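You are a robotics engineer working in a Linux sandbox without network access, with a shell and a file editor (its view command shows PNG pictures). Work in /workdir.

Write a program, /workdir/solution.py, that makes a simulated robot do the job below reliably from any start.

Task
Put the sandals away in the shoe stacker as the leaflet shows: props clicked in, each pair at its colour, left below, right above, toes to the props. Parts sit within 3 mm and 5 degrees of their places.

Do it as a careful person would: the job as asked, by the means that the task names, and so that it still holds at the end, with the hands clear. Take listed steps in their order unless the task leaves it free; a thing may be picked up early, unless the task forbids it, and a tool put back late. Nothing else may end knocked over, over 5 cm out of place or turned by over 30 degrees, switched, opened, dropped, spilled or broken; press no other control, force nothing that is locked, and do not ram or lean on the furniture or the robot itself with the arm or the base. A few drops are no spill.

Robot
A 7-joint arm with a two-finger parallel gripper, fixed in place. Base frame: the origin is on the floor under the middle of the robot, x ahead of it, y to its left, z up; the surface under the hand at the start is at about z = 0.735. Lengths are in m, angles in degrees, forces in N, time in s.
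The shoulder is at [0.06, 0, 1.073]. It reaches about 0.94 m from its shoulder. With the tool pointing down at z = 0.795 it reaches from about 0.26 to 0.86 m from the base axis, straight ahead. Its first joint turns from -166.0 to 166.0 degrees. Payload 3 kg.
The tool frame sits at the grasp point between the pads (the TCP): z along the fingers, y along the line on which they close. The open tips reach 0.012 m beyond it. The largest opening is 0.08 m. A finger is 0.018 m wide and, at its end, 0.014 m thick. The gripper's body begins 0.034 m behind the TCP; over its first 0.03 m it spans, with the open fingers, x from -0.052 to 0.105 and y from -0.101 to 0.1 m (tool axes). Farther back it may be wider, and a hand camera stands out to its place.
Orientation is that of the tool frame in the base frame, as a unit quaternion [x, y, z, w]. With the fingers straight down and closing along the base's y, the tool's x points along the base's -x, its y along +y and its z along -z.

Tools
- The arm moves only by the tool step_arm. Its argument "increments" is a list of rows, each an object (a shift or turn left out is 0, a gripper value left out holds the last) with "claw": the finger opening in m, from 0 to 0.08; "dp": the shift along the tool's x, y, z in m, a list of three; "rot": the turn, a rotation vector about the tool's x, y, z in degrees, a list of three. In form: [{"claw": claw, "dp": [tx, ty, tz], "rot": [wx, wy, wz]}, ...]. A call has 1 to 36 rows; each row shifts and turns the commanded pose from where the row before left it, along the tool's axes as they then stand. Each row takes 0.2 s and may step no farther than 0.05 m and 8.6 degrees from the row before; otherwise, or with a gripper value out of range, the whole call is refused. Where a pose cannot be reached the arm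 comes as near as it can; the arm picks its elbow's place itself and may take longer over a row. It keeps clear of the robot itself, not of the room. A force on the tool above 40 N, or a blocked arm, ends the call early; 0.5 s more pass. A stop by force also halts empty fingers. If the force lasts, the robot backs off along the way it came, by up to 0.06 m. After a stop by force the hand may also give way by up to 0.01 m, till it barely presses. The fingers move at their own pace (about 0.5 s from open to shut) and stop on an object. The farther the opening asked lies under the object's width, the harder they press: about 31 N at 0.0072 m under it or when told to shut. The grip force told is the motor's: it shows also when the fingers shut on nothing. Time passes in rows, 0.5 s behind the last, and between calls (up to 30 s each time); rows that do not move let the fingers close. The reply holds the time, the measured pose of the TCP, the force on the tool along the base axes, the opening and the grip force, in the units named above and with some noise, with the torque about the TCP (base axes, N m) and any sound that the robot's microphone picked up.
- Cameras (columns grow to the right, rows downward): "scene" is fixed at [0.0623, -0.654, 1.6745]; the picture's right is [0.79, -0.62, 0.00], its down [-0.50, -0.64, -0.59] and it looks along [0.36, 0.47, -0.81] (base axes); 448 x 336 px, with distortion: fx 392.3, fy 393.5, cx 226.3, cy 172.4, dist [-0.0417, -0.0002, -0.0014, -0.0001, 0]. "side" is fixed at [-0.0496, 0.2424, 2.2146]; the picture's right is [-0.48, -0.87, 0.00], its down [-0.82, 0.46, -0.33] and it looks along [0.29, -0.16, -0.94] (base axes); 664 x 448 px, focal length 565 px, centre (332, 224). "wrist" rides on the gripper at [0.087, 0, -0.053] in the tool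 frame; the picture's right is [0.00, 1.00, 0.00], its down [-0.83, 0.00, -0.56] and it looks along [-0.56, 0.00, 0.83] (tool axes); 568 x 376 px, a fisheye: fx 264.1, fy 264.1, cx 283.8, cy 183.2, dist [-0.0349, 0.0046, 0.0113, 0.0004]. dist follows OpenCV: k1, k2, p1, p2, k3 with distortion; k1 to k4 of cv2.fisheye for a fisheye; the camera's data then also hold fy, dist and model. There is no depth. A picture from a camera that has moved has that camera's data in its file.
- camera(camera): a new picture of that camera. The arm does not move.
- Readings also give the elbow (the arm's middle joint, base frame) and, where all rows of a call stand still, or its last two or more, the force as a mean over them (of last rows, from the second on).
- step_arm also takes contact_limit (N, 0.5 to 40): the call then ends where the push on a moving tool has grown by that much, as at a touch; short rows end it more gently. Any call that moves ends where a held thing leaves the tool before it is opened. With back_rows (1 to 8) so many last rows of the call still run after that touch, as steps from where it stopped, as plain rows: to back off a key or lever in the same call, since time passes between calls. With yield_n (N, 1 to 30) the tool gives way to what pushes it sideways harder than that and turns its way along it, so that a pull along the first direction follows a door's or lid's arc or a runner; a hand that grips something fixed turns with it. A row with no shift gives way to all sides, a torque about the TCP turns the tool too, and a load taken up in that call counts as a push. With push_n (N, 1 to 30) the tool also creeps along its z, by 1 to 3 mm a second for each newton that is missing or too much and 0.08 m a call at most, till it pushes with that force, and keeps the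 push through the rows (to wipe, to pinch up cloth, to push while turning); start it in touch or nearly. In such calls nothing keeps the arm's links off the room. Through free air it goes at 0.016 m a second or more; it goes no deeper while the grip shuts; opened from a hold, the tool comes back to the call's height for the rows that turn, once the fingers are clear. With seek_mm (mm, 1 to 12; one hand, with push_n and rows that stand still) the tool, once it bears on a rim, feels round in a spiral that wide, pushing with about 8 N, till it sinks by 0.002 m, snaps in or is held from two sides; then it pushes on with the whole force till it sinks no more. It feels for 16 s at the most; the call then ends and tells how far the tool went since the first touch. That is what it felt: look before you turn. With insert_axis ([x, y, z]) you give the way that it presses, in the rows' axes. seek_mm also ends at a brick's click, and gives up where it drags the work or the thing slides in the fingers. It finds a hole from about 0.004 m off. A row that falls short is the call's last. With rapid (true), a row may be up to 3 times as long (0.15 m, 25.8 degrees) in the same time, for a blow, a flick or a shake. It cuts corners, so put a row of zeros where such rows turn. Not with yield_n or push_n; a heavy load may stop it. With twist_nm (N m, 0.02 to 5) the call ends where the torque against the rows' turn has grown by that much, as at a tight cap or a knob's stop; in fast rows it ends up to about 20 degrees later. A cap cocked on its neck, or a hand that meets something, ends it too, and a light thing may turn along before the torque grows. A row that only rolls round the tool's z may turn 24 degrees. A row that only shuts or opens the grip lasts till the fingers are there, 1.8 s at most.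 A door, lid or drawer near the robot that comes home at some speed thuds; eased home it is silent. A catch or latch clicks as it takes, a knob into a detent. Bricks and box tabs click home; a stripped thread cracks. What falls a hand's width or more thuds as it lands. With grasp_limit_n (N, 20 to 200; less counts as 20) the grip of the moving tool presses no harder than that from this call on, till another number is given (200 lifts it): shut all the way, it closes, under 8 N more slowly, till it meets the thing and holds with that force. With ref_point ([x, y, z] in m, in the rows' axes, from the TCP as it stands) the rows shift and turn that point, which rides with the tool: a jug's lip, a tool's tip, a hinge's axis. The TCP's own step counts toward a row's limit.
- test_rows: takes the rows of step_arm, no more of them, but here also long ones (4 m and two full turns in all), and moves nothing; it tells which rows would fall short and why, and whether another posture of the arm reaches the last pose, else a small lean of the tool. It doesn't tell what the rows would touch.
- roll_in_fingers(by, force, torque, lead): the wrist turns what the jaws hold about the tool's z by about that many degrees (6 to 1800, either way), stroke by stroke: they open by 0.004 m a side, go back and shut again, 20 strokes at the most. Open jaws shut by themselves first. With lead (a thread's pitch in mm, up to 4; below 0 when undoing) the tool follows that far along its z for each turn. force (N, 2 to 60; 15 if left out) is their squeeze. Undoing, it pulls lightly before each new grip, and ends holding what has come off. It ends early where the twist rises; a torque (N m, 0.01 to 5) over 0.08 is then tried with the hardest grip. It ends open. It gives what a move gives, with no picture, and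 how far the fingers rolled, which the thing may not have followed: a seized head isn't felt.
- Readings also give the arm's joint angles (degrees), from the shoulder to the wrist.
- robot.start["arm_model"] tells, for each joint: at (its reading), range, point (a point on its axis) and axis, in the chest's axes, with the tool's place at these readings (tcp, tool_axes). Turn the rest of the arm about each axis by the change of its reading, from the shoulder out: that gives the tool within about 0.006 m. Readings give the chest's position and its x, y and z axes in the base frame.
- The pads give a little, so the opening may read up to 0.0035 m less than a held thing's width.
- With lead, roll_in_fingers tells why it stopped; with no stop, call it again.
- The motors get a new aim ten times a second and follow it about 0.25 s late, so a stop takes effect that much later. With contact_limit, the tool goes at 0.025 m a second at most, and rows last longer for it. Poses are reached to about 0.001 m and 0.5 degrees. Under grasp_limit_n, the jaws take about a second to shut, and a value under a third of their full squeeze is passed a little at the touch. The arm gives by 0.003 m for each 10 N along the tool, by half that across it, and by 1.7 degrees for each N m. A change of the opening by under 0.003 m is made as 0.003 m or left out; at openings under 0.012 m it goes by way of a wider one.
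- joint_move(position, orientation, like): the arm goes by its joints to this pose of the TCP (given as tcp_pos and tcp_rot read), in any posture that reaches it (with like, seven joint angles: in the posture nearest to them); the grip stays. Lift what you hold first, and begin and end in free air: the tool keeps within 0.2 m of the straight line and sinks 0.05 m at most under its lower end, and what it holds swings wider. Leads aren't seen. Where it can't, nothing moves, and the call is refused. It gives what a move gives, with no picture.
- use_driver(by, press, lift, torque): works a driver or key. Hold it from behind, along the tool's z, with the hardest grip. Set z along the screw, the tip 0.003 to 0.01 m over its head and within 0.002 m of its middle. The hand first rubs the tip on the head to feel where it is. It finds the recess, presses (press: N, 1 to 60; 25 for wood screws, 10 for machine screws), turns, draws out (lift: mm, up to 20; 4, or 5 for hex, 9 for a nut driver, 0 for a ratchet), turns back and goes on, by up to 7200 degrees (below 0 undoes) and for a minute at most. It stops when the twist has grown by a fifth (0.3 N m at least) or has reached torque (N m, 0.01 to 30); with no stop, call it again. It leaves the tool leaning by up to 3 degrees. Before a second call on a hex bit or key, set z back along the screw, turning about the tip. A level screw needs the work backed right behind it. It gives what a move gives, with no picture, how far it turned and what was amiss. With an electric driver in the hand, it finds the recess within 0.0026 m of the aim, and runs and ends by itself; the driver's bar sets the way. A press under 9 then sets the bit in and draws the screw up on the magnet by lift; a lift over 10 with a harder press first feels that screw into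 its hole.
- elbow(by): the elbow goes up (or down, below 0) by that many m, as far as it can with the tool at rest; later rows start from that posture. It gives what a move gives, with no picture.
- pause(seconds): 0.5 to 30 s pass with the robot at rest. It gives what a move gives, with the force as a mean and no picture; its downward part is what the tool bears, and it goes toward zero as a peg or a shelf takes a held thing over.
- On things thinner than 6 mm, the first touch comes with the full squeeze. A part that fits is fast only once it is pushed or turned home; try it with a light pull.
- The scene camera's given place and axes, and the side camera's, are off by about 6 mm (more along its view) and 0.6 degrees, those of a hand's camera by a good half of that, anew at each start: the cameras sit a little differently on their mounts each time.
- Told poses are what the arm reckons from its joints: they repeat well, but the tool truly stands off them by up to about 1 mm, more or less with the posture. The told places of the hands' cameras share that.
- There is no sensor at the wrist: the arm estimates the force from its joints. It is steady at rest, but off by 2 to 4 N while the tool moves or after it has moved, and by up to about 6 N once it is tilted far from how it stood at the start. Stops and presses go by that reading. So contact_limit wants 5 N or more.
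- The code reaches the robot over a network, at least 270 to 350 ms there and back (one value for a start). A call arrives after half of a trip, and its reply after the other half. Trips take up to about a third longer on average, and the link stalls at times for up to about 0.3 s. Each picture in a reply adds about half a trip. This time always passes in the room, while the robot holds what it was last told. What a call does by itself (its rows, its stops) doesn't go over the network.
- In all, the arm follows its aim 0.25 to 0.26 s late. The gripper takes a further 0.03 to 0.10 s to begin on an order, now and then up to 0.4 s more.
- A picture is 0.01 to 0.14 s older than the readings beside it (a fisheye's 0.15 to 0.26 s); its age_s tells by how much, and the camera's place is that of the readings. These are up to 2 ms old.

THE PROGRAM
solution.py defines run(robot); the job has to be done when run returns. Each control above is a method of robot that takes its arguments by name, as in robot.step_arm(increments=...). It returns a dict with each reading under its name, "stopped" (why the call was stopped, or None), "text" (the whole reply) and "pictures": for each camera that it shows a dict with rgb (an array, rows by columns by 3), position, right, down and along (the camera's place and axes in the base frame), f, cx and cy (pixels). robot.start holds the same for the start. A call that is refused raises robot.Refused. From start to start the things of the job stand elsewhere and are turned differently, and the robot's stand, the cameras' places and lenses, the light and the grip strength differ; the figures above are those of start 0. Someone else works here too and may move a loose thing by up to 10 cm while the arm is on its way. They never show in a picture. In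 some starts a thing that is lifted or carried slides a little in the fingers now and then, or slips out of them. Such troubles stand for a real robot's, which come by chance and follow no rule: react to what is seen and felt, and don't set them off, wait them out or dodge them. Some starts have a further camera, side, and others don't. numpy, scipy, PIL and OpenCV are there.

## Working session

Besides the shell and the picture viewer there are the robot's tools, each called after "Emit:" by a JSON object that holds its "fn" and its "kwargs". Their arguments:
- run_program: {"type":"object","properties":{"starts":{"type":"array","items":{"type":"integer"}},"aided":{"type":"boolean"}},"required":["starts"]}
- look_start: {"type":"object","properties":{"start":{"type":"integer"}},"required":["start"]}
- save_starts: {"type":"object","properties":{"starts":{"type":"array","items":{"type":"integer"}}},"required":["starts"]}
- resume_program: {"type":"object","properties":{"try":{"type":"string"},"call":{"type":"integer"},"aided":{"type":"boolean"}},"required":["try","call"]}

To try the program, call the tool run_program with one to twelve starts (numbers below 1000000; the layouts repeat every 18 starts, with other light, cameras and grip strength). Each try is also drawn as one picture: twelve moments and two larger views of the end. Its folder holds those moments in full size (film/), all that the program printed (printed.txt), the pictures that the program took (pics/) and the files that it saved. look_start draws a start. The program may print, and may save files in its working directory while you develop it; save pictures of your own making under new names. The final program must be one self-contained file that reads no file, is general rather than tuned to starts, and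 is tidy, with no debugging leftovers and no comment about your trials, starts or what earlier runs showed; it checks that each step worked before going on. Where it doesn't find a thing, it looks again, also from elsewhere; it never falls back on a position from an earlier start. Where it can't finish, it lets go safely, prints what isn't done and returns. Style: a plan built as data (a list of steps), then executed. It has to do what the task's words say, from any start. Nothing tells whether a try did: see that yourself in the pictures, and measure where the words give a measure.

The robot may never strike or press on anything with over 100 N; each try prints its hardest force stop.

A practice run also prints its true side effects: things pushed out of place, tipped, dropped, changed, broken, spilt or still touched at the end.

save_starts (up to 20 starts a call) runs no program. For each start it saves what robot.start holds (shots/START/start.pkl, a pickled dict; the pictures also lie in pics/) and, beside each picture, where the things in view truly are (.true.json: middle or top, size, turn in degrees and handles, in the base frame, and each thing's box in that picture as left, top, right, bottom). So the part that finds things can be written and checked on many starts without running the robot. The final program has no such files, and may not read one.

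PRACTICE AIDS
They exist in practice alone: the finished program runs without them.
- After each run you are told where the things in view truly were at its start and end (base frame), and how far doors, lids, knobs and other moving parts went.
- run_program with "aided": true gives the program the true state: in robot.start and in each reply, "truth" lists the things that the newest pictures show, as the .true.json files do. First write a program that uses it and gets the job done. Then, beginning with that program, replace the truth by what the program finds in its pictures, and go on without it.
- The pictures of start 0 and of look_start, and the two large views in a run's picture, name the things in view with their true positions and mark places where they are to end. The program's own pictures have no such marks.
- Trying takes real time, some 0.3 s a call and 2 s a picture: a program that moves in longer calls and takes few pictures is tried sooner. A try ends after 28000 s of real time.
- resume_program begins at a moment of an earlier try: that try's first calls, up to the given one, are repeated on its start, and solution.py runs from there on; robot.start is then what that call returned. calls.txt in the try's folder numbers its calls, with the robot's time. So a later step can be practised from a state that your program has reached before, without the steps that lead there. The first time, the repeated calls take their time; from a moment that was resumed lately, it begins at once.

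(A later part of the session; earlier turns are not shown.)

View /workdir/v/a.png

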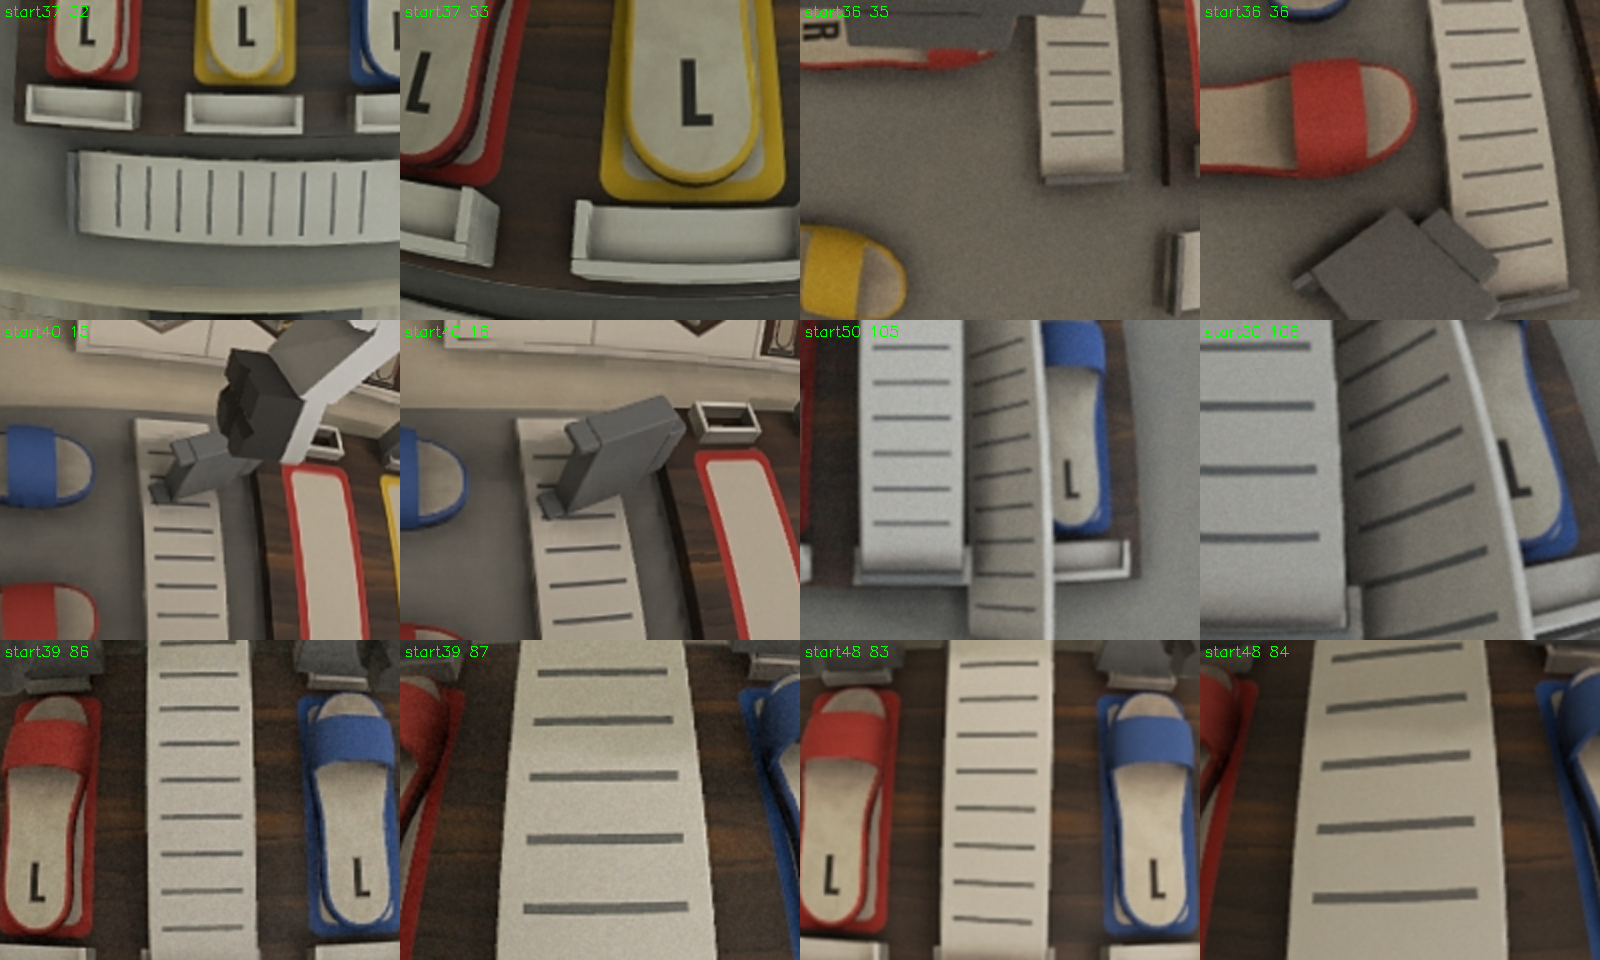

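```bash
cd /workdir; ls; wc -l src/*.py; cat build.sh
```

```text
aided1.py
boxfit.py
build.sh
cal0.npy
cal0.py
d0.npy
debug.py
dev.py
e2.py
ed.py
exp1.py
f1.py
f2.py
f3.py
f4.py
geo.py
kin.py
lay.py
leaf.pkl
lg.sh
lib0.py
lib1.py
mont.py
pics
refine.py
refine2.py
replay.py
runs
shots
solution.py
sp.pkl
src
start0
stress.py
t1.py
t10.py
t11.py
t12.py
t13.py
t14.py
t15.py
t16.py
t17.py
t18.py
t19.py
t2.py
t20.py
t21.py
t22.py
t23.py
t24.py
t25.py
t26.py
t27.py
t28.py
t29.py
t3.py
t30.py
t31.py
t32.py
t33.py
t4.py
t5.py
t6.py
t7.py
t8.py
t9.py
tp.py
undist.py
v
  111 src/a_geometry.py
  160 src/b_shapes.py
  200 src/c_vision.py
  193 src/d_arm.py
  243 src/e_scene.py
  337 src/f_hand.py
  134 src/g_job.py
 1378 total
#!/bin/sh
cd /workdir
if [ "$1" = final ]; then cat src/*.py > solution.py; else cat src/*.py debug.py $1 > solution.py; fi
python3 -c "import ast;ast.parse(open('solution.py').read())" && wc -l solution.py
```

```bash
cd /workdir; cat src/a_geometry.py src/b_shapes.py
```

```text
"""Put the sandals away in the shoe stacker, as its leaflet shows.

The parts are found by fitting their known shapes to pictures from the hand camera. Lengths are
in millimetres and angles in degrees; a pose is a 4x4 matrix in the robot's base frame.
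"""
from collections import namedtuple
from contextlib import suppress
from itertools import product

import cv2
import numpy as np
from numpy.linalg import inv, norm
from scipy.interpolate import CubicSpline
from scipy.optimize import least_squares
from scipy.spatial.transform import Rotation


# ------------------------------------------------------------------------------------ geometry

def pose(x=0, y=0, z=0, yaw=0, pitch=0, roll=0):
    """A pose from its place and angles; a positive pitch raises its x axis."""
    T = np.eye(4)
    T[:3, :3] = Rotation.from_euler('ZYX', [yaw, -pitch, roll], degrees=True).as_matrix()
    T[:3, 3] = x, y, z
    return T


def nudge(step):
    """The pose, or poses, of a shift and a rotation vector (six numbers)."""
    step = np.asarray(step, float)
    T = np.tile(np.eye(4), step.shape[:-1] + (1, 1))
    T[..., :3, :3] = Rotation.from_rotvec(step[..., 3:], degrees=True).as_matrix()
    T[..., :3, 3] = step[..., :3]
    return T


def offset(A, B):
    """The shift and rotation vector that lead from pose A to pose B, along A's axes."""
    D = inv(A) @ B
    return np.r_[D[:3, 3], Rotation.from_matrix(D[:3, :3]).as_rotvec(degrees=True)]


def apply(T, points):
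    return points @ T[..., :3, :3].swapaxes(-1, -2) + T[..., None, :3, 3]


def raised(T, by):
    T = T.copy()
    T[2, 3] += by
    return T


def at_height(T, z):
    return raised(T, z - T[2, 3])


def wrap(angle):
    return (angle + 180) % 360 - 180


def heading(T):
    """The direction, seen from above, at right angles to the pose's y axis."""
    return np.degrees(np.arctan2(-T[0, 1], T[1, 1]))


def slant(axis):
    """The angle between a unit vector and the vertical."""
    return np.degrees(np.arccos(np.clip(axis[2], -1, 1)))


def lattice(xs, ys, zs):
    return np.array(list(product(xs, ys, zs)), float)


def boxes(*spans):
    """Boxes from spans (x0, x1, y0, y1, z0, z1), each as the map of the unit cube onto it."""
    spans = np.array(spans, float).reshape(-1, 3, 2)
    B = np.tile(np.eye(4), (len(spans), 1, 1))
    B[:, range(3), range(3)] = abs(spans[..., 1] - spans[..., 0]) / 2
    B[:, :3, 3] = spans.mean(2)
    return B


def corners(solids):
    return apply(solids, lattice((-1, 1), (-1, 1), (-1, 1))).reshape(-1, 3)


def gap(A, B):
    """The clearance between two sets of boxes, at most 60; below zero where they overlap."""
    reach = [abs(S[:, :3, :3]).sum(2) for S in (A, B)]
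    apart = A[:, None, :3, 3] - B[None, :, :3, 3]
    i, j = np.nonzero((abs(apart) - reach[0][:, None] - reach[1]).max(2) < 60)
    if not len(i):
        return 60.0
    a, b = A[i, :3, :3].swapaxes(1, 2), B[j, :3, :3].swapaxes(1, 2)
    axes = np.hstack([a, b, np.cross(a[:, :, None], b[:, None]).reshape(-1, 9, 3)])
    length = norm(axes, axis=2)
    spans = abs(axes @ np.hstack([a, b]).swapaxes(1, 2)).sum(2)
    clear = (abs(axes @ apart[i, j, :, None])[..., 0] - spans) / np.maximum(length, 1e-6)
    return min(60.0, np.where(length > 1e-3, clear, -np.inf).max(1).min())


def hidden(points, eye, solids):
    """Which of the points are hidden from the eye by the boxes."""
    into = inv(solids)
    inner = 1 - 0.6 / norm(solids[:, :3, :3], axis=1)[:, None]
    start = apply(into, points)
    way = apply(into, eye[None]) - start + 1e-9
    t0, t1 = (-inner - start) / way, (inner - start) / way
    enter, leave = np.minimum(t0, t1).max(2), np.maximum(t0, t1).min(2)
    return ((leave > np.maximum(enter, 0)) & (enter < 1)).any(0)


# -------------------------------------------------------------------------------------- shapes

RED, YELLOW, BLUE, VIVID, PALE, SLATE, DARK, LINE = range(8)
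COLOURS = {'yellow': YELLOW, 'red': RED, 'blue': BLUE}

# edges: rows of a point, the edge's direction, the way to its paler side (zero if not known) and
#   from where it shows: 1 only from its paler side, -1 only from the other, 0 from anywhere.
# patches: (points, tint, weight); a negative weight says that the points must not show the tint.
Shape = namedtuple('Shape', 'edges patches solids')
UP = np.array([0.0, 0.0, 1.0])


def line(*stops, paler=0, rim=False, step=3.0, margin=1.5):
    """Edge rows along straight pieces; paler is 1 or -1 for the left or right side, or 'up'."""
    rows = []
    for a, b in zip(np.array(stops[:-1], float), np.array(stops[1:], float)):
        length = norm(b - a)
        way = (b - a) / length
        side = UP if paler == 'up' else paler * np.cross(UP, way)
        for s in np.linspace(margin, length - margin, max(2, round(length / step))):
            rows.append([*(a + s * way), *way, *side, rim])
    return np.array(rows)


def ring(x0, x1, y0, y1, z, **options):
    return line((x0, y0, z), (x1, y0, z), (x1, y1, z), (x0, y1, z), (x0, y0, z), **options)


def posts(xs, ys, z0, z1):
    return np.vstack([line((x, y, z0), (x, y, z1)) for x, y in product(xs, ys)])


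def curve(stops, count, closed=False):
    """Edge rows along a smooth curve through the stops."""
    stops = np.array(stops + stops[:1] if closed else stops, float)
    along = np.r_[0, np.cumsum(norm(np.diff(stops, axis=0), axis=1))]
    spline = CubicSpline(along, stops, bc_type='periodic' if closed else 'natural')
    s = (np.arange(count) + 0.5) * along[-1] / count
    way = spline(s, 1) / norm(spline(s, 1), axis=1)[:, None]
    return np.c_[spline(s), way, np.zeros((count, 4))]


def placed(edges, T):
    turn = T[:3, :3].T
    return np.c_[apply(T, edges[:, :3]), edges[:, 3:6] @ turn, edges[:, 6:9] @ turn, edges[:, 9]]


def joined(*members):
    """One shape out of (shape, pose) pairs."""
    return Shape(np.vstack([placed(shape.edges, T) for shape, T in members]),
                 [(apply(T, points), tint, weight) for shape, T in members for points, tint, weight in shape.patches],
                 np.concatenate([T @ shape.solids for shape, T in members]))


BAYS = (100, 0, -100)


def base_shape():
    """Origin: the middle of the middle bay. x runs from the cradles to the sockets."""
    edges, solids = [], [(-117.5, 117.5, -155, 155, -14.5, -0.5)]
    for y in BAYS:
        socket, cradle = (88.4, 113.5, y - 24.5, y + 24.5), (-111.5, -88.9, y - 34, y + 34)
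        edges += [ring(-82.4, 82.4, y - 31.9, y + 31.9, 0, step=6, margin=12),
                  ring(-75.1, 75.1, y - 24.8, y + 24.8, 0, paler=1, step=6, margin=9),
                  ring(*socket, 12.7, paler=1, rim=True), ring(*socket, 0.4, paler='up', step=4),
                  ring(92.8, 109.1, y - 20.2, y + 20.2, 12.7, paler=-1),
                  line((-88.9, y + 34, 26.6), (-111.5, y + 34, 26.6), (-111.5, y - 34, 26.6),
                       (-88.9, y - 34, 26.6), paler=1, rim=True, step=4),
                  line((-88.9, y - 29, 19), (-88.9, y + 29, 19), paler=1, rim=True, step=4),
                  ring(*cradle, 0.4, paler='up', step=4)]
        solids += [(*socket, 0, 12.7), (*cradle, 0, 19), (-111.5, -107.1, y - 34, y + 34, 19, 26.6),
                   (-111.5, -88.9, y + 30.1, y + 34, 19, 26.6), (-111.5, -88.9, y - 34, y - 30.1, 19, 26.6)]
    patches = [(np.vstack([BAY_FRAME + (0, y, 0) for y in BAYS]), VIVID, 2),
               (lattice((-60, 0, 60), [y + d for y in BAYS for d in (-14, 14)], (0,)), PALE, 1),
               (lattice((-100, -30, 30, 100), (-145, -50, 50, 145), (0,)), DARK, 1),
               (lattice((-100,), [y + d for y in BAYS for d in (-25, 0, 25)], (20,)), PALE, 1)]
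    return Shape(np.vstack(edges), patches, boxes(*solids))


def prop_shape():
    """Origin: the middle of the tenon's foot. The ears stand apart along y."""
    t, w, ear, tenon, waist, shoulder = 7.55, 34.7, 30.4, 19.65, 14.8, 64.1
    edges = [ring(-t, t, -ear, ear, shoulder), ring(-t, t, ear, w, 75), ring(-t, t, -w, -ear, 75),
             ring(-t, t, -tenon, tenon, 0), posts((-t, t), (-w, w), waist, 75),
             posts((-t, t), (-ear, ear), shoulder, 75), posts((-t, t), (-tenon, tenon), 0, waist)]
    for s in (-1, 1):
        edges.append(line((-t, s * tenon, waist), (-t, s * w, waist), (t, s * w, waist), (t, s * tenon, waist)))
    body = np.vstack([lattice((-4, 4), (-30, -10, 10, 30), (20, 40, 60)), lattice((0,), (-15, 15), (5,)),
                      lattice((0,), (-32.5, 32.5), (70,))])
    around = np.vstack([lattice((0,), (-43, 43), (20, 40, 60)), lattice((0,), (-15, 15), (80,)),
                        lattice((-17, 17), (-25, 0, 25), (20, 60))])
    solids = boxes((-t, t, -w, w, waist, shoulder), (-t, t, -tenon, tenon, 0, waist + 2),
                   (-t, t, ear, w, shoulder - 2, 75), (-t, t, -w, -ear, shoulder - 2, 75))
    return Shape(np.vstack(edges), [(body, SLATE, 2), (around, SLATE, -1)], solids)


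def deck_shape():
    """Origin: the middle of the underside. x runs from the lip to the far end."""
    w, stripes = 28.8, -78.2 + 20 * np.arange(9)
    edges = [ring(-105.1, 111, -w, w, 8.9, paler=1, step=4), ring(-110.4, -105.1, -w, w, 20.5, step=6)]
    for x, side in product(stripes, (-1, 1)):
        edges.append(line((x - 1.54 * side, -22, 9.3), (x - 1.54 * side, 22, 9.3), paler=side, step=8, margin=3))
    around = np.vstack([lattice((-80, -25, 25, 80), (-39, 39), (9,)), lattice((120,), (-15, 15), (9,))])
    patches = [(lattice((-88, -48, -8, 32, 72, 104), (-23, 23), (9,)), PALE, 2),
               (lattice(stripes, (-12, 12), (9,)), LINE, 1),
               (lattice((-108,), (-20, 0, 20), (21,)), PALE, -0.5), (around, PALE, -1)]
    return Shape(np.vstack(edges), patches, boxes((-111, 111, -w, w, 0, 9), (-110.6, -105, -w, w, 7, 20.6)))


def sandal_shape(tint, side):
    """Origin: the middle of the sole's underside. x runs to the toe; side is 1 for a left one."""
    outline = curve([(x, side * y, 14.1 + 0.72 * (x / 80 + (x / 80) ** 2)) for x, y in INSOLE], 110, closed=True)
    outline[:, 6:9] = side * np.cross(UP, outline[:, 3:6])
    edges = [outline[(outline[:, 0] < 17) | (outline[:, 0] > 58)],
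             line(*[(x, y, 13.7) for x, y in LETTERS[side]], paler=-1, step=5.5, margin=1.2)]
    for x, middle, outward, shows, heights in ((20, 1.1, -1, -1, (39.5, 36.1, 29)), (20, 1.1, -1, 1, (36.8, 33, 22.6)),
                                               (52.2, -1.3, 1, -1, (34.4, 31.7, 25.8)), (52.2, -1.3, 1, 1, (31.7, 28.6, 19.5))):
        edges.append(curve([(x, side * middle + y, heights[k]) for y, k in zip((-24, -16, 0, 16, 24), (2, 1, 0, 1, 2))], 14))
        edges[-1][:, 6:] = outward, 0, 0, shows
    strap = np.vstack([lattice((25, 36, 47), (-7, 7), (35,)), lattice((25, 36, 47), (-22, 22), (28,))])
    patches = [(strap, tint, 2), (lattice((-69, -28, -12, 2, 66), (-9 * side, 9 * side), (14,)), PALE, 1),
               (outline[::6, :3] - 1.5 * outline[::6, 6:9] - UP, tint, 1),
               (lattice((-58, -49, -40), (2.7,), (14,)), LINE, 0.5)]
    sole = boxes((-80, 5, -20.8 * side, 25 * side, 0, 13.5), (5, 66, -29.5, 29.5, 0, 13.5),
                 (66, 80, -22.5 * side, 17.5 * side, 0, 13.5))
    arch = [pose(36, y, z, pitch=pitch, roll=-roll) @ boxes((-16, 16, -half, half, -3.5, 0))[0]
            for y, z, pitch, roll, half in ((0, 36.6, -9, 0, 10), (15, 34, -7, 25, 9), (-15, 34, -7, -25, 9),
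                                            (26, 22.5, 0, 68, 10), (-26, 22.5, 0, -68, 10))]
    return Shape(np.vstack(edges), patches, np.array([*sole, *arch]))


def leaflet_shape():
    """Origin: the middle of the bottom edge. It is known by its dark picture of the stacker from above."""
    face = pose(pitch=60)
    patches = [(lattice((73,), (y,), (0,)), tint, 0.5) for y, tint in ((-82, RED), (-126, YELLOW), (-170, BLUE))]
    patches += [(lattice((30, 70, 110), (-62, -104, -148, -190), (0,)), DARK, 1),
                (lattice((10, 45, 100), (-48, -82, -126, -170, -202), (0,)), PALE, 1)]
    return Shape(placed(ring(17.5, 121.5, -194.5, -57, 0, paler=-1), face),
                 [(apply(face, points), tint, weight) for points, tint, weight in patches],
                 face @ boxes((0, 306, -210, 210, -12, -1)))


def board_shape():
    """Origin: the middle of the top."""
    inside = np.vstack([lattice((-165, 165), range(-400, 401, 50), (0,)), lattice(range(-150, 151, 30), (-440, 440), (0,))])
    outside = np.vstack([lattice((185,), range(-400, 401, 50), (0,)), lattice(range(-150, 151, 30), (-460, 460), (0,))])
    return Shape(ring(-175, 175, -450, 450, 0, paler=-1, step=10), [(inside, DARK, 1), (outside, DARK, -1)],
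                 boxes((-175, 175, -450, 450, -8, 0)))


BAY_FRAME = np.vstack([lattice((-50, 0, 50), (-28.4, 28.4), (0,)), lattice((-79, 79), (0,), (0,))])
INSOLE = [(-77, 2.1), (-73.8, -9.7), (-64.9, -16.7), (-53.4, -18.3), (-33.4, -17.7), (-13.4, -17.5),
          (1.7, -19.6), (19.9, -23.9), (36.7, -25.8), (53.4, -25.5), (67.5, -21.9), (75.5, -13.8),
          (77, -2.9), (74.3, 8.1), (65.6, 17.2), (53.6, 22.9), (36.5, 25), (16.6, 25.6),
          (1.7, 23.5), (-13.4, 22.2), (-33.4, 22.1), (-53.3, 21.7), (-64.2, 19.4), (-72.4, 12.8)]
LETTERS = {1: [(-35.4, 4.8), (-60.5, 4.8), (-60.5, -5.2), (-56.5, -5.2), (-56.5, 0.1), (-35.4, 0.1), (-35.4, 4.8)],
           -1: [(-35.4, 5.4), (-60.5, 5.4), (-60.5, -6.3), (-37.9, -6.3), (-35.4, -3.3), (-35.4, 5.4)]}
BASE, PROP, DECK, LEAFLET, BOARD = base_shape(), prop_shape(), deck_shape(), leaflet_shape(), board_shape()
```

```bash
cd /workdir; cat src/c_vision.py
```

```text
# -------------------------------------------------------------------------------------- vision

def ramp(value, low, high):
    return np.clip((value - low) / (high - low), 0, 1)


def sample(image, pixels, mode=cv2.INTER_LINEAR):
    """The image's values at an array of (column, row) places with two leading axes."""
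    return cv2.remap(image, pixels.astype(np.float32), None, mode)


class View:
    """A picture from the hand camera, with the lens and the place that it was taken from."""

    def __init__(self, picture, hand, fingers, mount):
        self.told = np.eye(4)
        axes = np.array([picture['right'], picture['down'], picture['along']]).T
        self.told[:3, :3] = Rotation.from_matrix(axes).as_matrix()
        self.told[:3, 3] = np.array(picture['position']) * 1000
        self.camera = self.told @ mount
        self.focal = np.array([picture['f'], picture['fy']])
        self.centre = np.array([picture['cx'], picture['cy']])
        self.bend = np.r_[picture['dist'][::-1], 1]
        self.rgb = cv2.GaussianBlur(picture['rgb'].astype(np.float32), (0, 0), 0.7)
        r, g, b = self.rgb.transpose(2, 0, 1)
        self.layers = np.dstack([(r + g + b) / 3, 1.5 * (b - r), 1.5 * g - 0.75 * (r + b), self.rgb.min(2)])
        rows, columns = np.indices(r.shape)
        palm = self.project(apply(hand, lattice((-23,), range(-150, 151, 10), (34,))))
        self.field = np.float32((np.hypot(columns - self.centre[0], rows - self.centre[1]) < 268) & (rows > 7)
                                & (rows < np.minimum(np.interp(columns, *palm.T), len(r) - 8)))
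        self.fingers, self.tints = hand @ fingers, None
        self.free = self.field * (rows < len(r) - 40)
        for solid in self.fingers:
            outline = cv2.convexHull(self.project(apply(solid, lattice(*[(-1.1, 0, 1.1)] * 3))).astype(np.int32))
            cv2.fillConvexPoly(self.free, outline, 0)

    def project(self, points, camera=None):
        camera = self.camera if camera is None else camera
        q = (points - camera[:3, 3]) @ camera[:3, :3]
        radius = np.hypot(q[..., 0], q[..., 1]) + 1e-9
        angle = np.minimum(np.arctan2(radius, q[..., 2]), 1.5)
        scale = angle * np.polyval(self.bend, angle * angle) / radius
        return self.centre + self.focal * q[..., :2] * scale[..., None]

    def sees(self, points, solids=()):
        seen = sample(self.field, self.project(points)[None])[0] > 0.5
        seen[seen] = ~hidden(points[seen], self.camera[:3, 3], np.array([*self.fingers, *solids]))
        return seen

    def sees_edges(self, edges, solids):
        on_paler_side = ((self.camera[:3, 3] - edges[:, :3]) * edges[:, 6:9]).sum(1)
        return self.sees(edges[:, :3], solids) & (on_paler_side * edges[:, 9] >= 0)

    def classify(self, grey):
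        """Make a map for each tint. Colours count relative to the grey board as it is lit nearby."""
        rgb = (cv2.GaussianBlur(self.rgb, (0, 0), 0.8) + 3) / np.float32(grey + 3)
        coarse = np.log(rgb[::4, ::4])
        level = coarse.mean(2, keepdims=True)
        board = (abs(coarse - level).max(2) < 0.035) * (abs(level[..., 0]) < 0.42) * self.free[::4, ::4]
        sums = cv2.GaussianBlur(np.dstack([coarse * board[..., None], board]), (0, 0), 14)
        rgb /= cv2.resize(np.exp(sums[..., :3] / (sums[..., 3:] + 0.02)), rgb.shape[1::-1])
        r, g, b = rgb.transpose(2, 0, 1)
        light, low, cool = rgb.mean(2), self.layers[..., 3], np.log(b / r)
        red = ramp(1 - np.maximum(g, b) / r, 0.25, 0.45) * ramp(r, 0.7, 1.0)
        yellow = ramp(1 - b / g, 0.2, 0.4) * ramp(g / r, 0.65, 0.75) * ramp(g, 0.7, 1.0)
        blue = ramp(1 - r / b, 0.22, 0.42)
        vivid = np.maximum.reduce([red, yellow, blue])
        pale = ramp(cv2.morphologyEx(light, cv2.MORPH_CLOSE, np.ones((7, 7))), 1.15, 1.45) * (1 - vivid)
        slate = np.maximum(ramp(cool, 0.025, 0.075), ramp(light, 0.8, 0.65) * ramp(cool, -0.05, 0))
        slate *= ramp(cool, 0.35, 0.25) * ramp(light, 1.6, 1.35)
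        dark = ramp(light, 1.3, 1.0) * (1 - vivid)
        around = cv2.morphologyEx(low, cv2.MORPH_CLOSE, np.ones((11, 11)))
        thin = cv2.dilate(ramp(1 - (low + 5) / (around + 5), 0.08, 0.22), np.ones((3, 3))) * pale
        self.tints = [m * self.free for m in (red, yellow, blue, vivid, pale, slate, dark, thin)]

    def find_edges(self, edges, reach):
        """For each edge row: the way across it in the picture, how far off it shows, how clearly.

        Distances are in pixels or, very close to the camera, in larger grains.
        """
        at, ahead, beside = self.project(edges[:, :3] + [[[0]], [[0.1]], [[0]]] * edges[:, 3:6]
                                         + [[[0]], [[0]], [[0.1]]] * edges[:, 6:9])
        along = (ahead - at) / (norm(ahead - at, axis=1)[:, None] + 1e-9)
        across = along[:, ::-1] * (-1, 1)
        paler = np.sign(((beside - at) * across).sum(1))[:, None]
        steps = np.arange(-reach - 1.5, reach + 1.6, 0.5)
        grain = np.maximum(1, 100 / norm(edges[:, :3] - self.camera[:3, 3], axis=1))[:, None]
        trace = at[:, None] + steps[:, None] * (grain * across)[:, None]
        profile = sum(sample(self.layers, trace + k * along[:, None], cv2.INTER_CUBIC) for k in (-1.5, 0, 1.5)) / 3
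        rise = profile[:, 4:] - profile[:, :-4]
        rise = np.where(paler == 0, norm(rise[..., :3], axis=2), paler * rise[..., 3])
        before, middle, after = rise[:, :-2], rise[:, 1:-1], rise[:, 2:]
        strength = ramp(middle / (profile[:, 3:-3, 0] + 30), 0.02, 0.15) * (middle >= before) * (middle > after)
        strength *= np.sqrt(ramp(middle / (middle.max(1, keepdims=True) + 1e-6), 0, 0.7))
        pick = np.arange(len(edges)), (strength / (1 + (steps[3:-3] / reach) ** 2)).argmax(1)
        bend = np.minimum(before[pick] - 2 * middle[pick] + after[pick], -1e-6)
        shift = steps[3:-3][pick[1]] + np.clip(0.25 * (before[pick] - after[pick]) / bend, -0.25, 0.25)
        return across / grain, shift, strength[pick]


def fit(shape, guess, views, doubt, others=(), reaches=(8, 5, 3, 3, 2, 2)):
    """Draw a pose onto the shape's edges in the views.

    doubt is how far the guess may be off along and about its own axes. Returns the pose, the
    share of the edges in sight that were found, and how many are in sight.
    """
    T, share, count = guess, 0.0, 0
    prior = 1 / np.square(doubt)
    tries = nudge(np.eye(6) * 0.01)
    for k, reach in enumerate(reaches):
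        edges = placed(shape.edges, T)
        if k % 3 == 0:
            solids = np.array([*(T @ shape.solids), *others])
            sight = [(view, view.sees_edges(edges, solids)) for view in views]
        rows = []
        for view, seen in sight:
            if seen.any():
                across, shift, strength = view.find_edges(edges[seen], reach)
                moves = view.project(apply(T @ tries, shape.edges[seen, :3])) - view.project(edges[seen, :3])
                rows.append(np.c_[(moves * across).sum(2).T / 0.01, shift, strength])
        if not rows:
            return guess, 0.0, 0
        J, shift, strength = np.split(np.vstack(rows), [6, 7], axis=1)
        shift, strength, step = shift[:, 0], strength[:, 0], np.zeros(6)
        for scale in np.array([1, 0.5, 0.25]) * reach:
            weight = strength / (1 + ((shift - J @ step) / scale) ** 2) ** 2 / reach
            step = np.linalg.solve(J.T * weight @ J + np.diag(prior),
                                   J.T * weight @ shift - prior * offset(guess, T))
        T, count = T @ nudge(step), len(shift)
        share = np.mean(ramp(strength, 0, 0.5) * ramp(abs(shift - J @ step), 1.6, 0.8))
    return T, share, count


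def likeness(shape, poses, views):
    """For each pose and each patch of the shape, how well the pictures show its tint (0 to 1)."""
    marks = []
    for points, tint, weight in shape.patches:
        world = apply(poses, points)
        pixels = [view.project(world) for view in views]
        shown = sum(sample(view.tints[tint], p) for view, p in zip(views, pixels))
        seen = sum(sample(view.free, p) for view, p in zip(views, pixels))
        mean = (shown / np.maximum(seen, 1)).mean(1)
        marks.append(mean if weight > 0 else 1 - mean)
    return np.array(marks).T


def home_in(shape, guess, views, doubt):
    """Move a rough pose to where the shape's patches suit the pictures best."""
    weights = np.array([abs(weight) for _, _, weight in shape.patches])
    chance, mean, spread = np.random.default_rng(0), np.zeros(6), np.diag(np.square(doubt))
    for _ in range(8):
        steps = chance.multivariate_normal(mean, spread, 200)
        marks = likeness(shape, guess @ nudge(steps), views) @ weights - 0.01 * np.square(steps / doubt).sum(1)
        best = steps[np.argsort(-marks)[:25]]
        mean, spread = best.mean(0), 0.7 * np.cov(best.T) + 0.3 * spread
    return guess @ nudge(mean)


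class Survey:
    """Several views, flattened onto level grids, on which shapes are slid about to find them."""
    CELL = 4.0

    def __init__(self, views, frame, half):
        self.views, self.frame, self.levels = views, frame, {}
        xs, ys = (np.arange(-h, h + 1, self.CELL) for h in half)
        self.grid = lattice(xs, ys, (0,)).reshape(len(xs), len(ys), 3)

    def level(self, z):
        """Each tint's map at this height, as a mean over the views."""
        if z not in self.levels:
            world = apply(self.frame, self.grid + (0, 0, z))
            shown, seen = 0, 1e-3
            for view in self.views:
                pixels, ray = view.project(world), view.camera[:3, 3] - world
                weight = np.float32((200 * ray[..., 2]) ** 2 / np.square(ray).sum(2) ** 2)
                shown = shown + weight * np.array([sample(m, pixels) for m in view.tints])
                seen = seen + weight * sample(view.free, pixels)
            self.levels[z] = np.pad(shown / seen, ((0, 0), (80, 80), (80, 80)))
        return self.levels[z]

    def candidates(self, shape, attitude, count, turns=48, span=360):
        """The likeliest poses of a shape that rests in this attitude, turned about the vertical."""
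        rows, columns = self.grid.shape[:2]
        poses = [pose(yaw=yaw) @ attitude for yaw in np.arange(turns) * span / turns]
        marks = np.zeros((turns, rows, columns), np.float32)
        for mark, T in zip(marks, poses):
            for points, tint, weight in shape.patches:
                total = np.zeros_like(mark)
                for i, j, k in np.round(apply(T, points) / (self.CELL, self.CELL, 6)).astype(int):
                    total += self.level(6 * k)[tint, 80 + i:80 + i + rows, 80 + j:80 + j + columns]
                mark += total * (weight / len(points))
        found = []
        for _ in range(count):
            k, i, j = np.unravel_index(marks.argmax(), marks.shape)
            found.append((marks[k, i, j], self.frame @ pose(*self.grid[i, j]) @ poses[k]))
            near = np.arange(k - turns // 8, k + turns // 8 + 1) % turns
            marks[near, max(i - 7, 0):i + 8, max(j - 7, 0):j + 8] = -9
        return found
```

```bash
cd /workdir; cat src/d_arm.py
```

```text
# ----------------------------------------------------------------------------------------- arm

# A hand pose has its origin at the TCP, z from the fingers to the wrist and the camera towards -x.
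TO_TOOL = np.diag([-1.0, 1.0, -1.0, 1.0])
PALM = boxes((-52, 52, -101, 101, 34, 100), (-108, -52, -45, 45, 34, 90), (-50, 50, -50, 50, 100, 260))
FOLDED = 168


class Trouble(Exception):
    """Something has not gone as planned, and things may lie otherwise than was thought."""


class OutOfReach(Trouble):
    """The arm cannot go where it was to go."""


def fingers(opening):
    h = opening / 2
    return boxes(*[span for s in (-1, 1) for span in ((-9, 9, s * h, s * (h + 14), -12, 10),
                                                      (-10, 10, s * h, s * (h + 22), 10, 22),
                                                      (-12, 12, s * (h + 4), s * (h + 32), 22, 36))])


class Linkage:
    """The arm's joints, for telling which poses it reaches, and how."""

    def __init__(self, start):
        model, chest, tool = start['arm_model'], np.eye(4), np.eye(4)
        chest[:3] = np.c_[np.array(start['chest axes']).T, np.array(start['chest position']) * 1000]
        tool[:3] = np.c_[Rotation.from_matrix(np.array(model['tool_axes']).T).as_matrix(),
                         np.array(model['tcp']) * 1000]
        self.at, self.hand = np.array(model['at']), chest @ tool @ TO_TOOL
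        self.low, self.high = (np.array(model['range']) + (3, -3)).T
        self.low[3], self.high[3] = 42, FOLDED + 5
        self.points = apply(chest, np.array(model['point']) * 1000)
        self.axes = np.array(model['axis']) @ chest[:3, :3].T

    def forward(self, joints):
        """The hand's pose, and each joint's axis and a point on it."""
        T, axes, points = np.eye(4), [], []
        turns = nudge(np.c_[np.zeros((7, 3)), self.axes * (joints - self.at)[:, None]])
        for turn, axis, point in zip(turns, self.axes, self.points):
            axes.append(T[:3, :3] @ axis)
            points.append(T[:3, :3] @ point + T[:3, 3])
            turn[:3, 3] = point - turn[:3, :3] @ point
            T = T @ turn
        return T @ self.hand, np.array(axes), np.array(points)

    def polar(self, T):
        """A pose's distance from the first joint's axis, and its bearing."""
        x, y = T[:2, 3] - self.points[0, :2]
        return np.hypot(x, y), np.degrees(np.arctan2(y, x))

    def solve(self, hand):
        """Joint angles that give this hand pose with the elbow well up, or None."""
        bearing = self.polar(hand @ pose(z=200))[1]
        last = (bearing - heading(hand) + 225) % 360 - 225
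        joints = rest = np.clip([bearing, 20, 0, 115, 0, 55, last], self.low, self.high)
        for k in range(40):
            T, axes, points = self.forward(joints)
            miss = np.r_[hand[:3, 3] - T[:3, 3], 5 * T[:3, :3] @ offset(T, hand)[3:]]
            if k > 8 and norm(miss) < 0.5:
                return joints
            J = np.vstack([np.radians(np.cross(axes, T[:3, 3] - points)).T, 5 * axes.T])
            pull = (rest - joints) * (0.05, 0.05, 0.5, 0, 0.25, 0, 0) * (k < 8)
            free = np.ones(7)
            for _ in range(2):
                step = np.linalg.solve((J * free).T @ (J * free) + 0.03 * np.eye(7),
                                       free * (J.T @ miss + 0.03 * pull))
                free = free * ((joints > self.low) | (step > 0)) * ((joints < self.high) | (step < 0))
            joints = np.clip(joints + step * min(1, 25 / abs(step).max()), self.low, self.high)
        return None

    def twist(self, joints):
        """How awkward a posture is: the elbow swung out or tightly folded, the wrist straight or at its limit."""
        if joints is None:
            return np.inf
        return (max(0, abs(joints[2]) - 20) / 50 + max(0, joints[3] - FOLDED) + max(0, 15 - joints[5]) / 20
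                + 1.5 * (not self.low[6] + 5 < joints[6] < self.high[6] - 5))

    def unfolded(self, T):
        """The pose, moved outwards if the wrist would be too close to the shoulder."""
        wrist = T @ pose(z=200)
        distance, bearing = self.polar(wrist)
        least = np.interp(self.points[1, 2] - wrist[2, 3], (-200, -100, 40, 95), (280, 325, 325, 250))
        return pose(*pose(yaw=bearing)[:3, 0] * max(0, least - distance)) @ T

    def forearm(self, joints):
        """Boxes round the wrist joint and the forearm."""
        elbow, wrist = self.forward(joints)[2][3:5]
        places = [pose(*(wrist + share * (elbow - wrist))) for share in (0, 0.25, 0.5)]
        return np.array(places) @ boxes((-55, 55) * 3)


def between(start, goal, turn=None, step=30.0):
    """Poses at even steps on the straight way to the goal, turning by `turn` about the vertical."""
    turn = wrap(heading(goal) - heading(start)) if turn is None else turn
    lean = offset(pose(yaw=turn) @ start, goal) * (0, 0, 0, 1, 1, 1)
    shift = goal[:3, 3] - start[:3, 3]
    count = int(np.ceil(max(norm(shift) / step, (abs(turn) + norm(lean)) / 7, 1)))
    path = []
    for share in np.arange(1, count + 1) / count:
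        path.append(pose(yaw=share * turn) @ start @ nudge(share * lean))
        path[-1][:3, 3] = start[:3, 3] + share * shift
    return path


class Arm:
    """Moves the hand from where it was last measured, and watches over what it holds."""

    def __init__(self, robot):
        self.robot, self.linkage = robot, Linkage(robot.start)
        self.holding, self.sounds, self.stopped = False, '', ''
        self.read(robot.start)

    def read(self, reply):
        tool = np.eye(4)
        tool[:3] = np.c_[Rotation.from_quat(reply['tcp_rot']).as_matrix(), np.array(reply['tcp_pos']) * 1000]
        self.hand, self.joints = tool @ TO_TOOL, np.array(reply['joint angles'])
        self.opening, self.squeeze = reply['grip_width'] * 1000, reply['grasp_force']
        self.sounds += ''.join(row for row in reply['text'].splitlines() if row.startswith('heard'))

    def has_something(self):
        """Whether the fingers press on anything. A doubtful reading is taken a second time."""
        if self.squeeze < 2 or 'left the tool' in self.stopped:
            self.read(self.robot.pause(seconds=1))
        return self.squeeze >= 2 and self.opening > 6

    def rows(self, path):
        steps = [offset(A @ TO_TOOL, B @ TO_TOOL) for A, B in zip([self.hand, *path], path)]
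        return [{'dp': (step[:3] / 1000).tolist(), 'rot': step[3:].tolist()} for step in steps]

    def send(self, rows, **options):
        """Run the rows; False if they were stopped."""
        for first in range(0, len(rows), 36):
            reply = self.robot.step_arm(increments=rows[first:first + 36], **options)
            self.read(reply)
            self.stopped = reply['stopped'] or ''
            if self.holding and not self.has_something():
                raise Trouble('it slipped out of the fingers')
            if self.stopped:
                return False
        return True

    def can_follow(self, path):
        return 'fall short' not in self.robot.test_rows(increments=self.rows(path[::-1][::len(path) // 36 + 1][::-1]))['text']

    def follow(self, path):
        """Go along the path; a stop for a part that turns out to be still held does not end it."""
        for _ in range(4):
            if self.send(self.rows(path)):
                return
            if 'left the tool' not in self.stopped:
                break
            nearest = np.argmin([norm(offset(self.hand, T)) for T in path])
            path = between(self.hand, path[nearest]) + path[nearest + 1:]
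        raise Trouble('the arm was stopped on its way')

    def glide(self, goal):
        self.follow(between(self.hand, goal, step=20))

    def settle(self, goal):
        """Go to a pose nearby, and take out what the arm falls short of it."""
        for _ in range(6):
            miss = offset(self.hand, goal)
            if norm(miss[:2]) < 0.55 and abs(miss[2]) < 1.5 and norm(miss[3:]) < 0.45:
                break
            self.glide(goal if norm(miss) > 2.5 else self.hand @ nudge(0.6 * miss))

    def feel(self, goal, force, step=4.0):
        """Go slowly to the goal; False if the hand meets something first."""
        return self.send(self.rows(between(self.hand, goal, step=step)), contact_limit=force)

    def set_fingers(self, opening):
        self.send([{'claw': opening / 1000}])

    def swing(self, goal):
        """Go to a pose by the joints, if there is such a way, which also brings the elbow up."""
        joints, tool = self.linkage.solve(goal), goal @ TO_TOOL
        with suppress(self.robot.Refused):
            self.read(self.robot.joint_move(position=(tool[:3, 3] / 1000).tolist(),
                                            orientation=Rotation.from_matrix(tool[:3, :3]).as_quat().tolist(),
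                                            like=(self.joints if joints is None else joints).tolist()))

    def turns(self, goal):
        """The two ways round to the goal's heading, first the one that suits the last joint."""
        short = wrap(heading(goal) - heading(self.hand))
        joints = self.linkage.solve(goal)
        bearings = wrap(self.linkage.polar(goal)[1] - self.linkage.polar(self.hand)[1])
        suits = short if joints is None else bearings + self.joints[6] - joints[6]
        return sorted((short, short - np.copysign(360, short)), key=lambda turn: abs(turn - suits))
```

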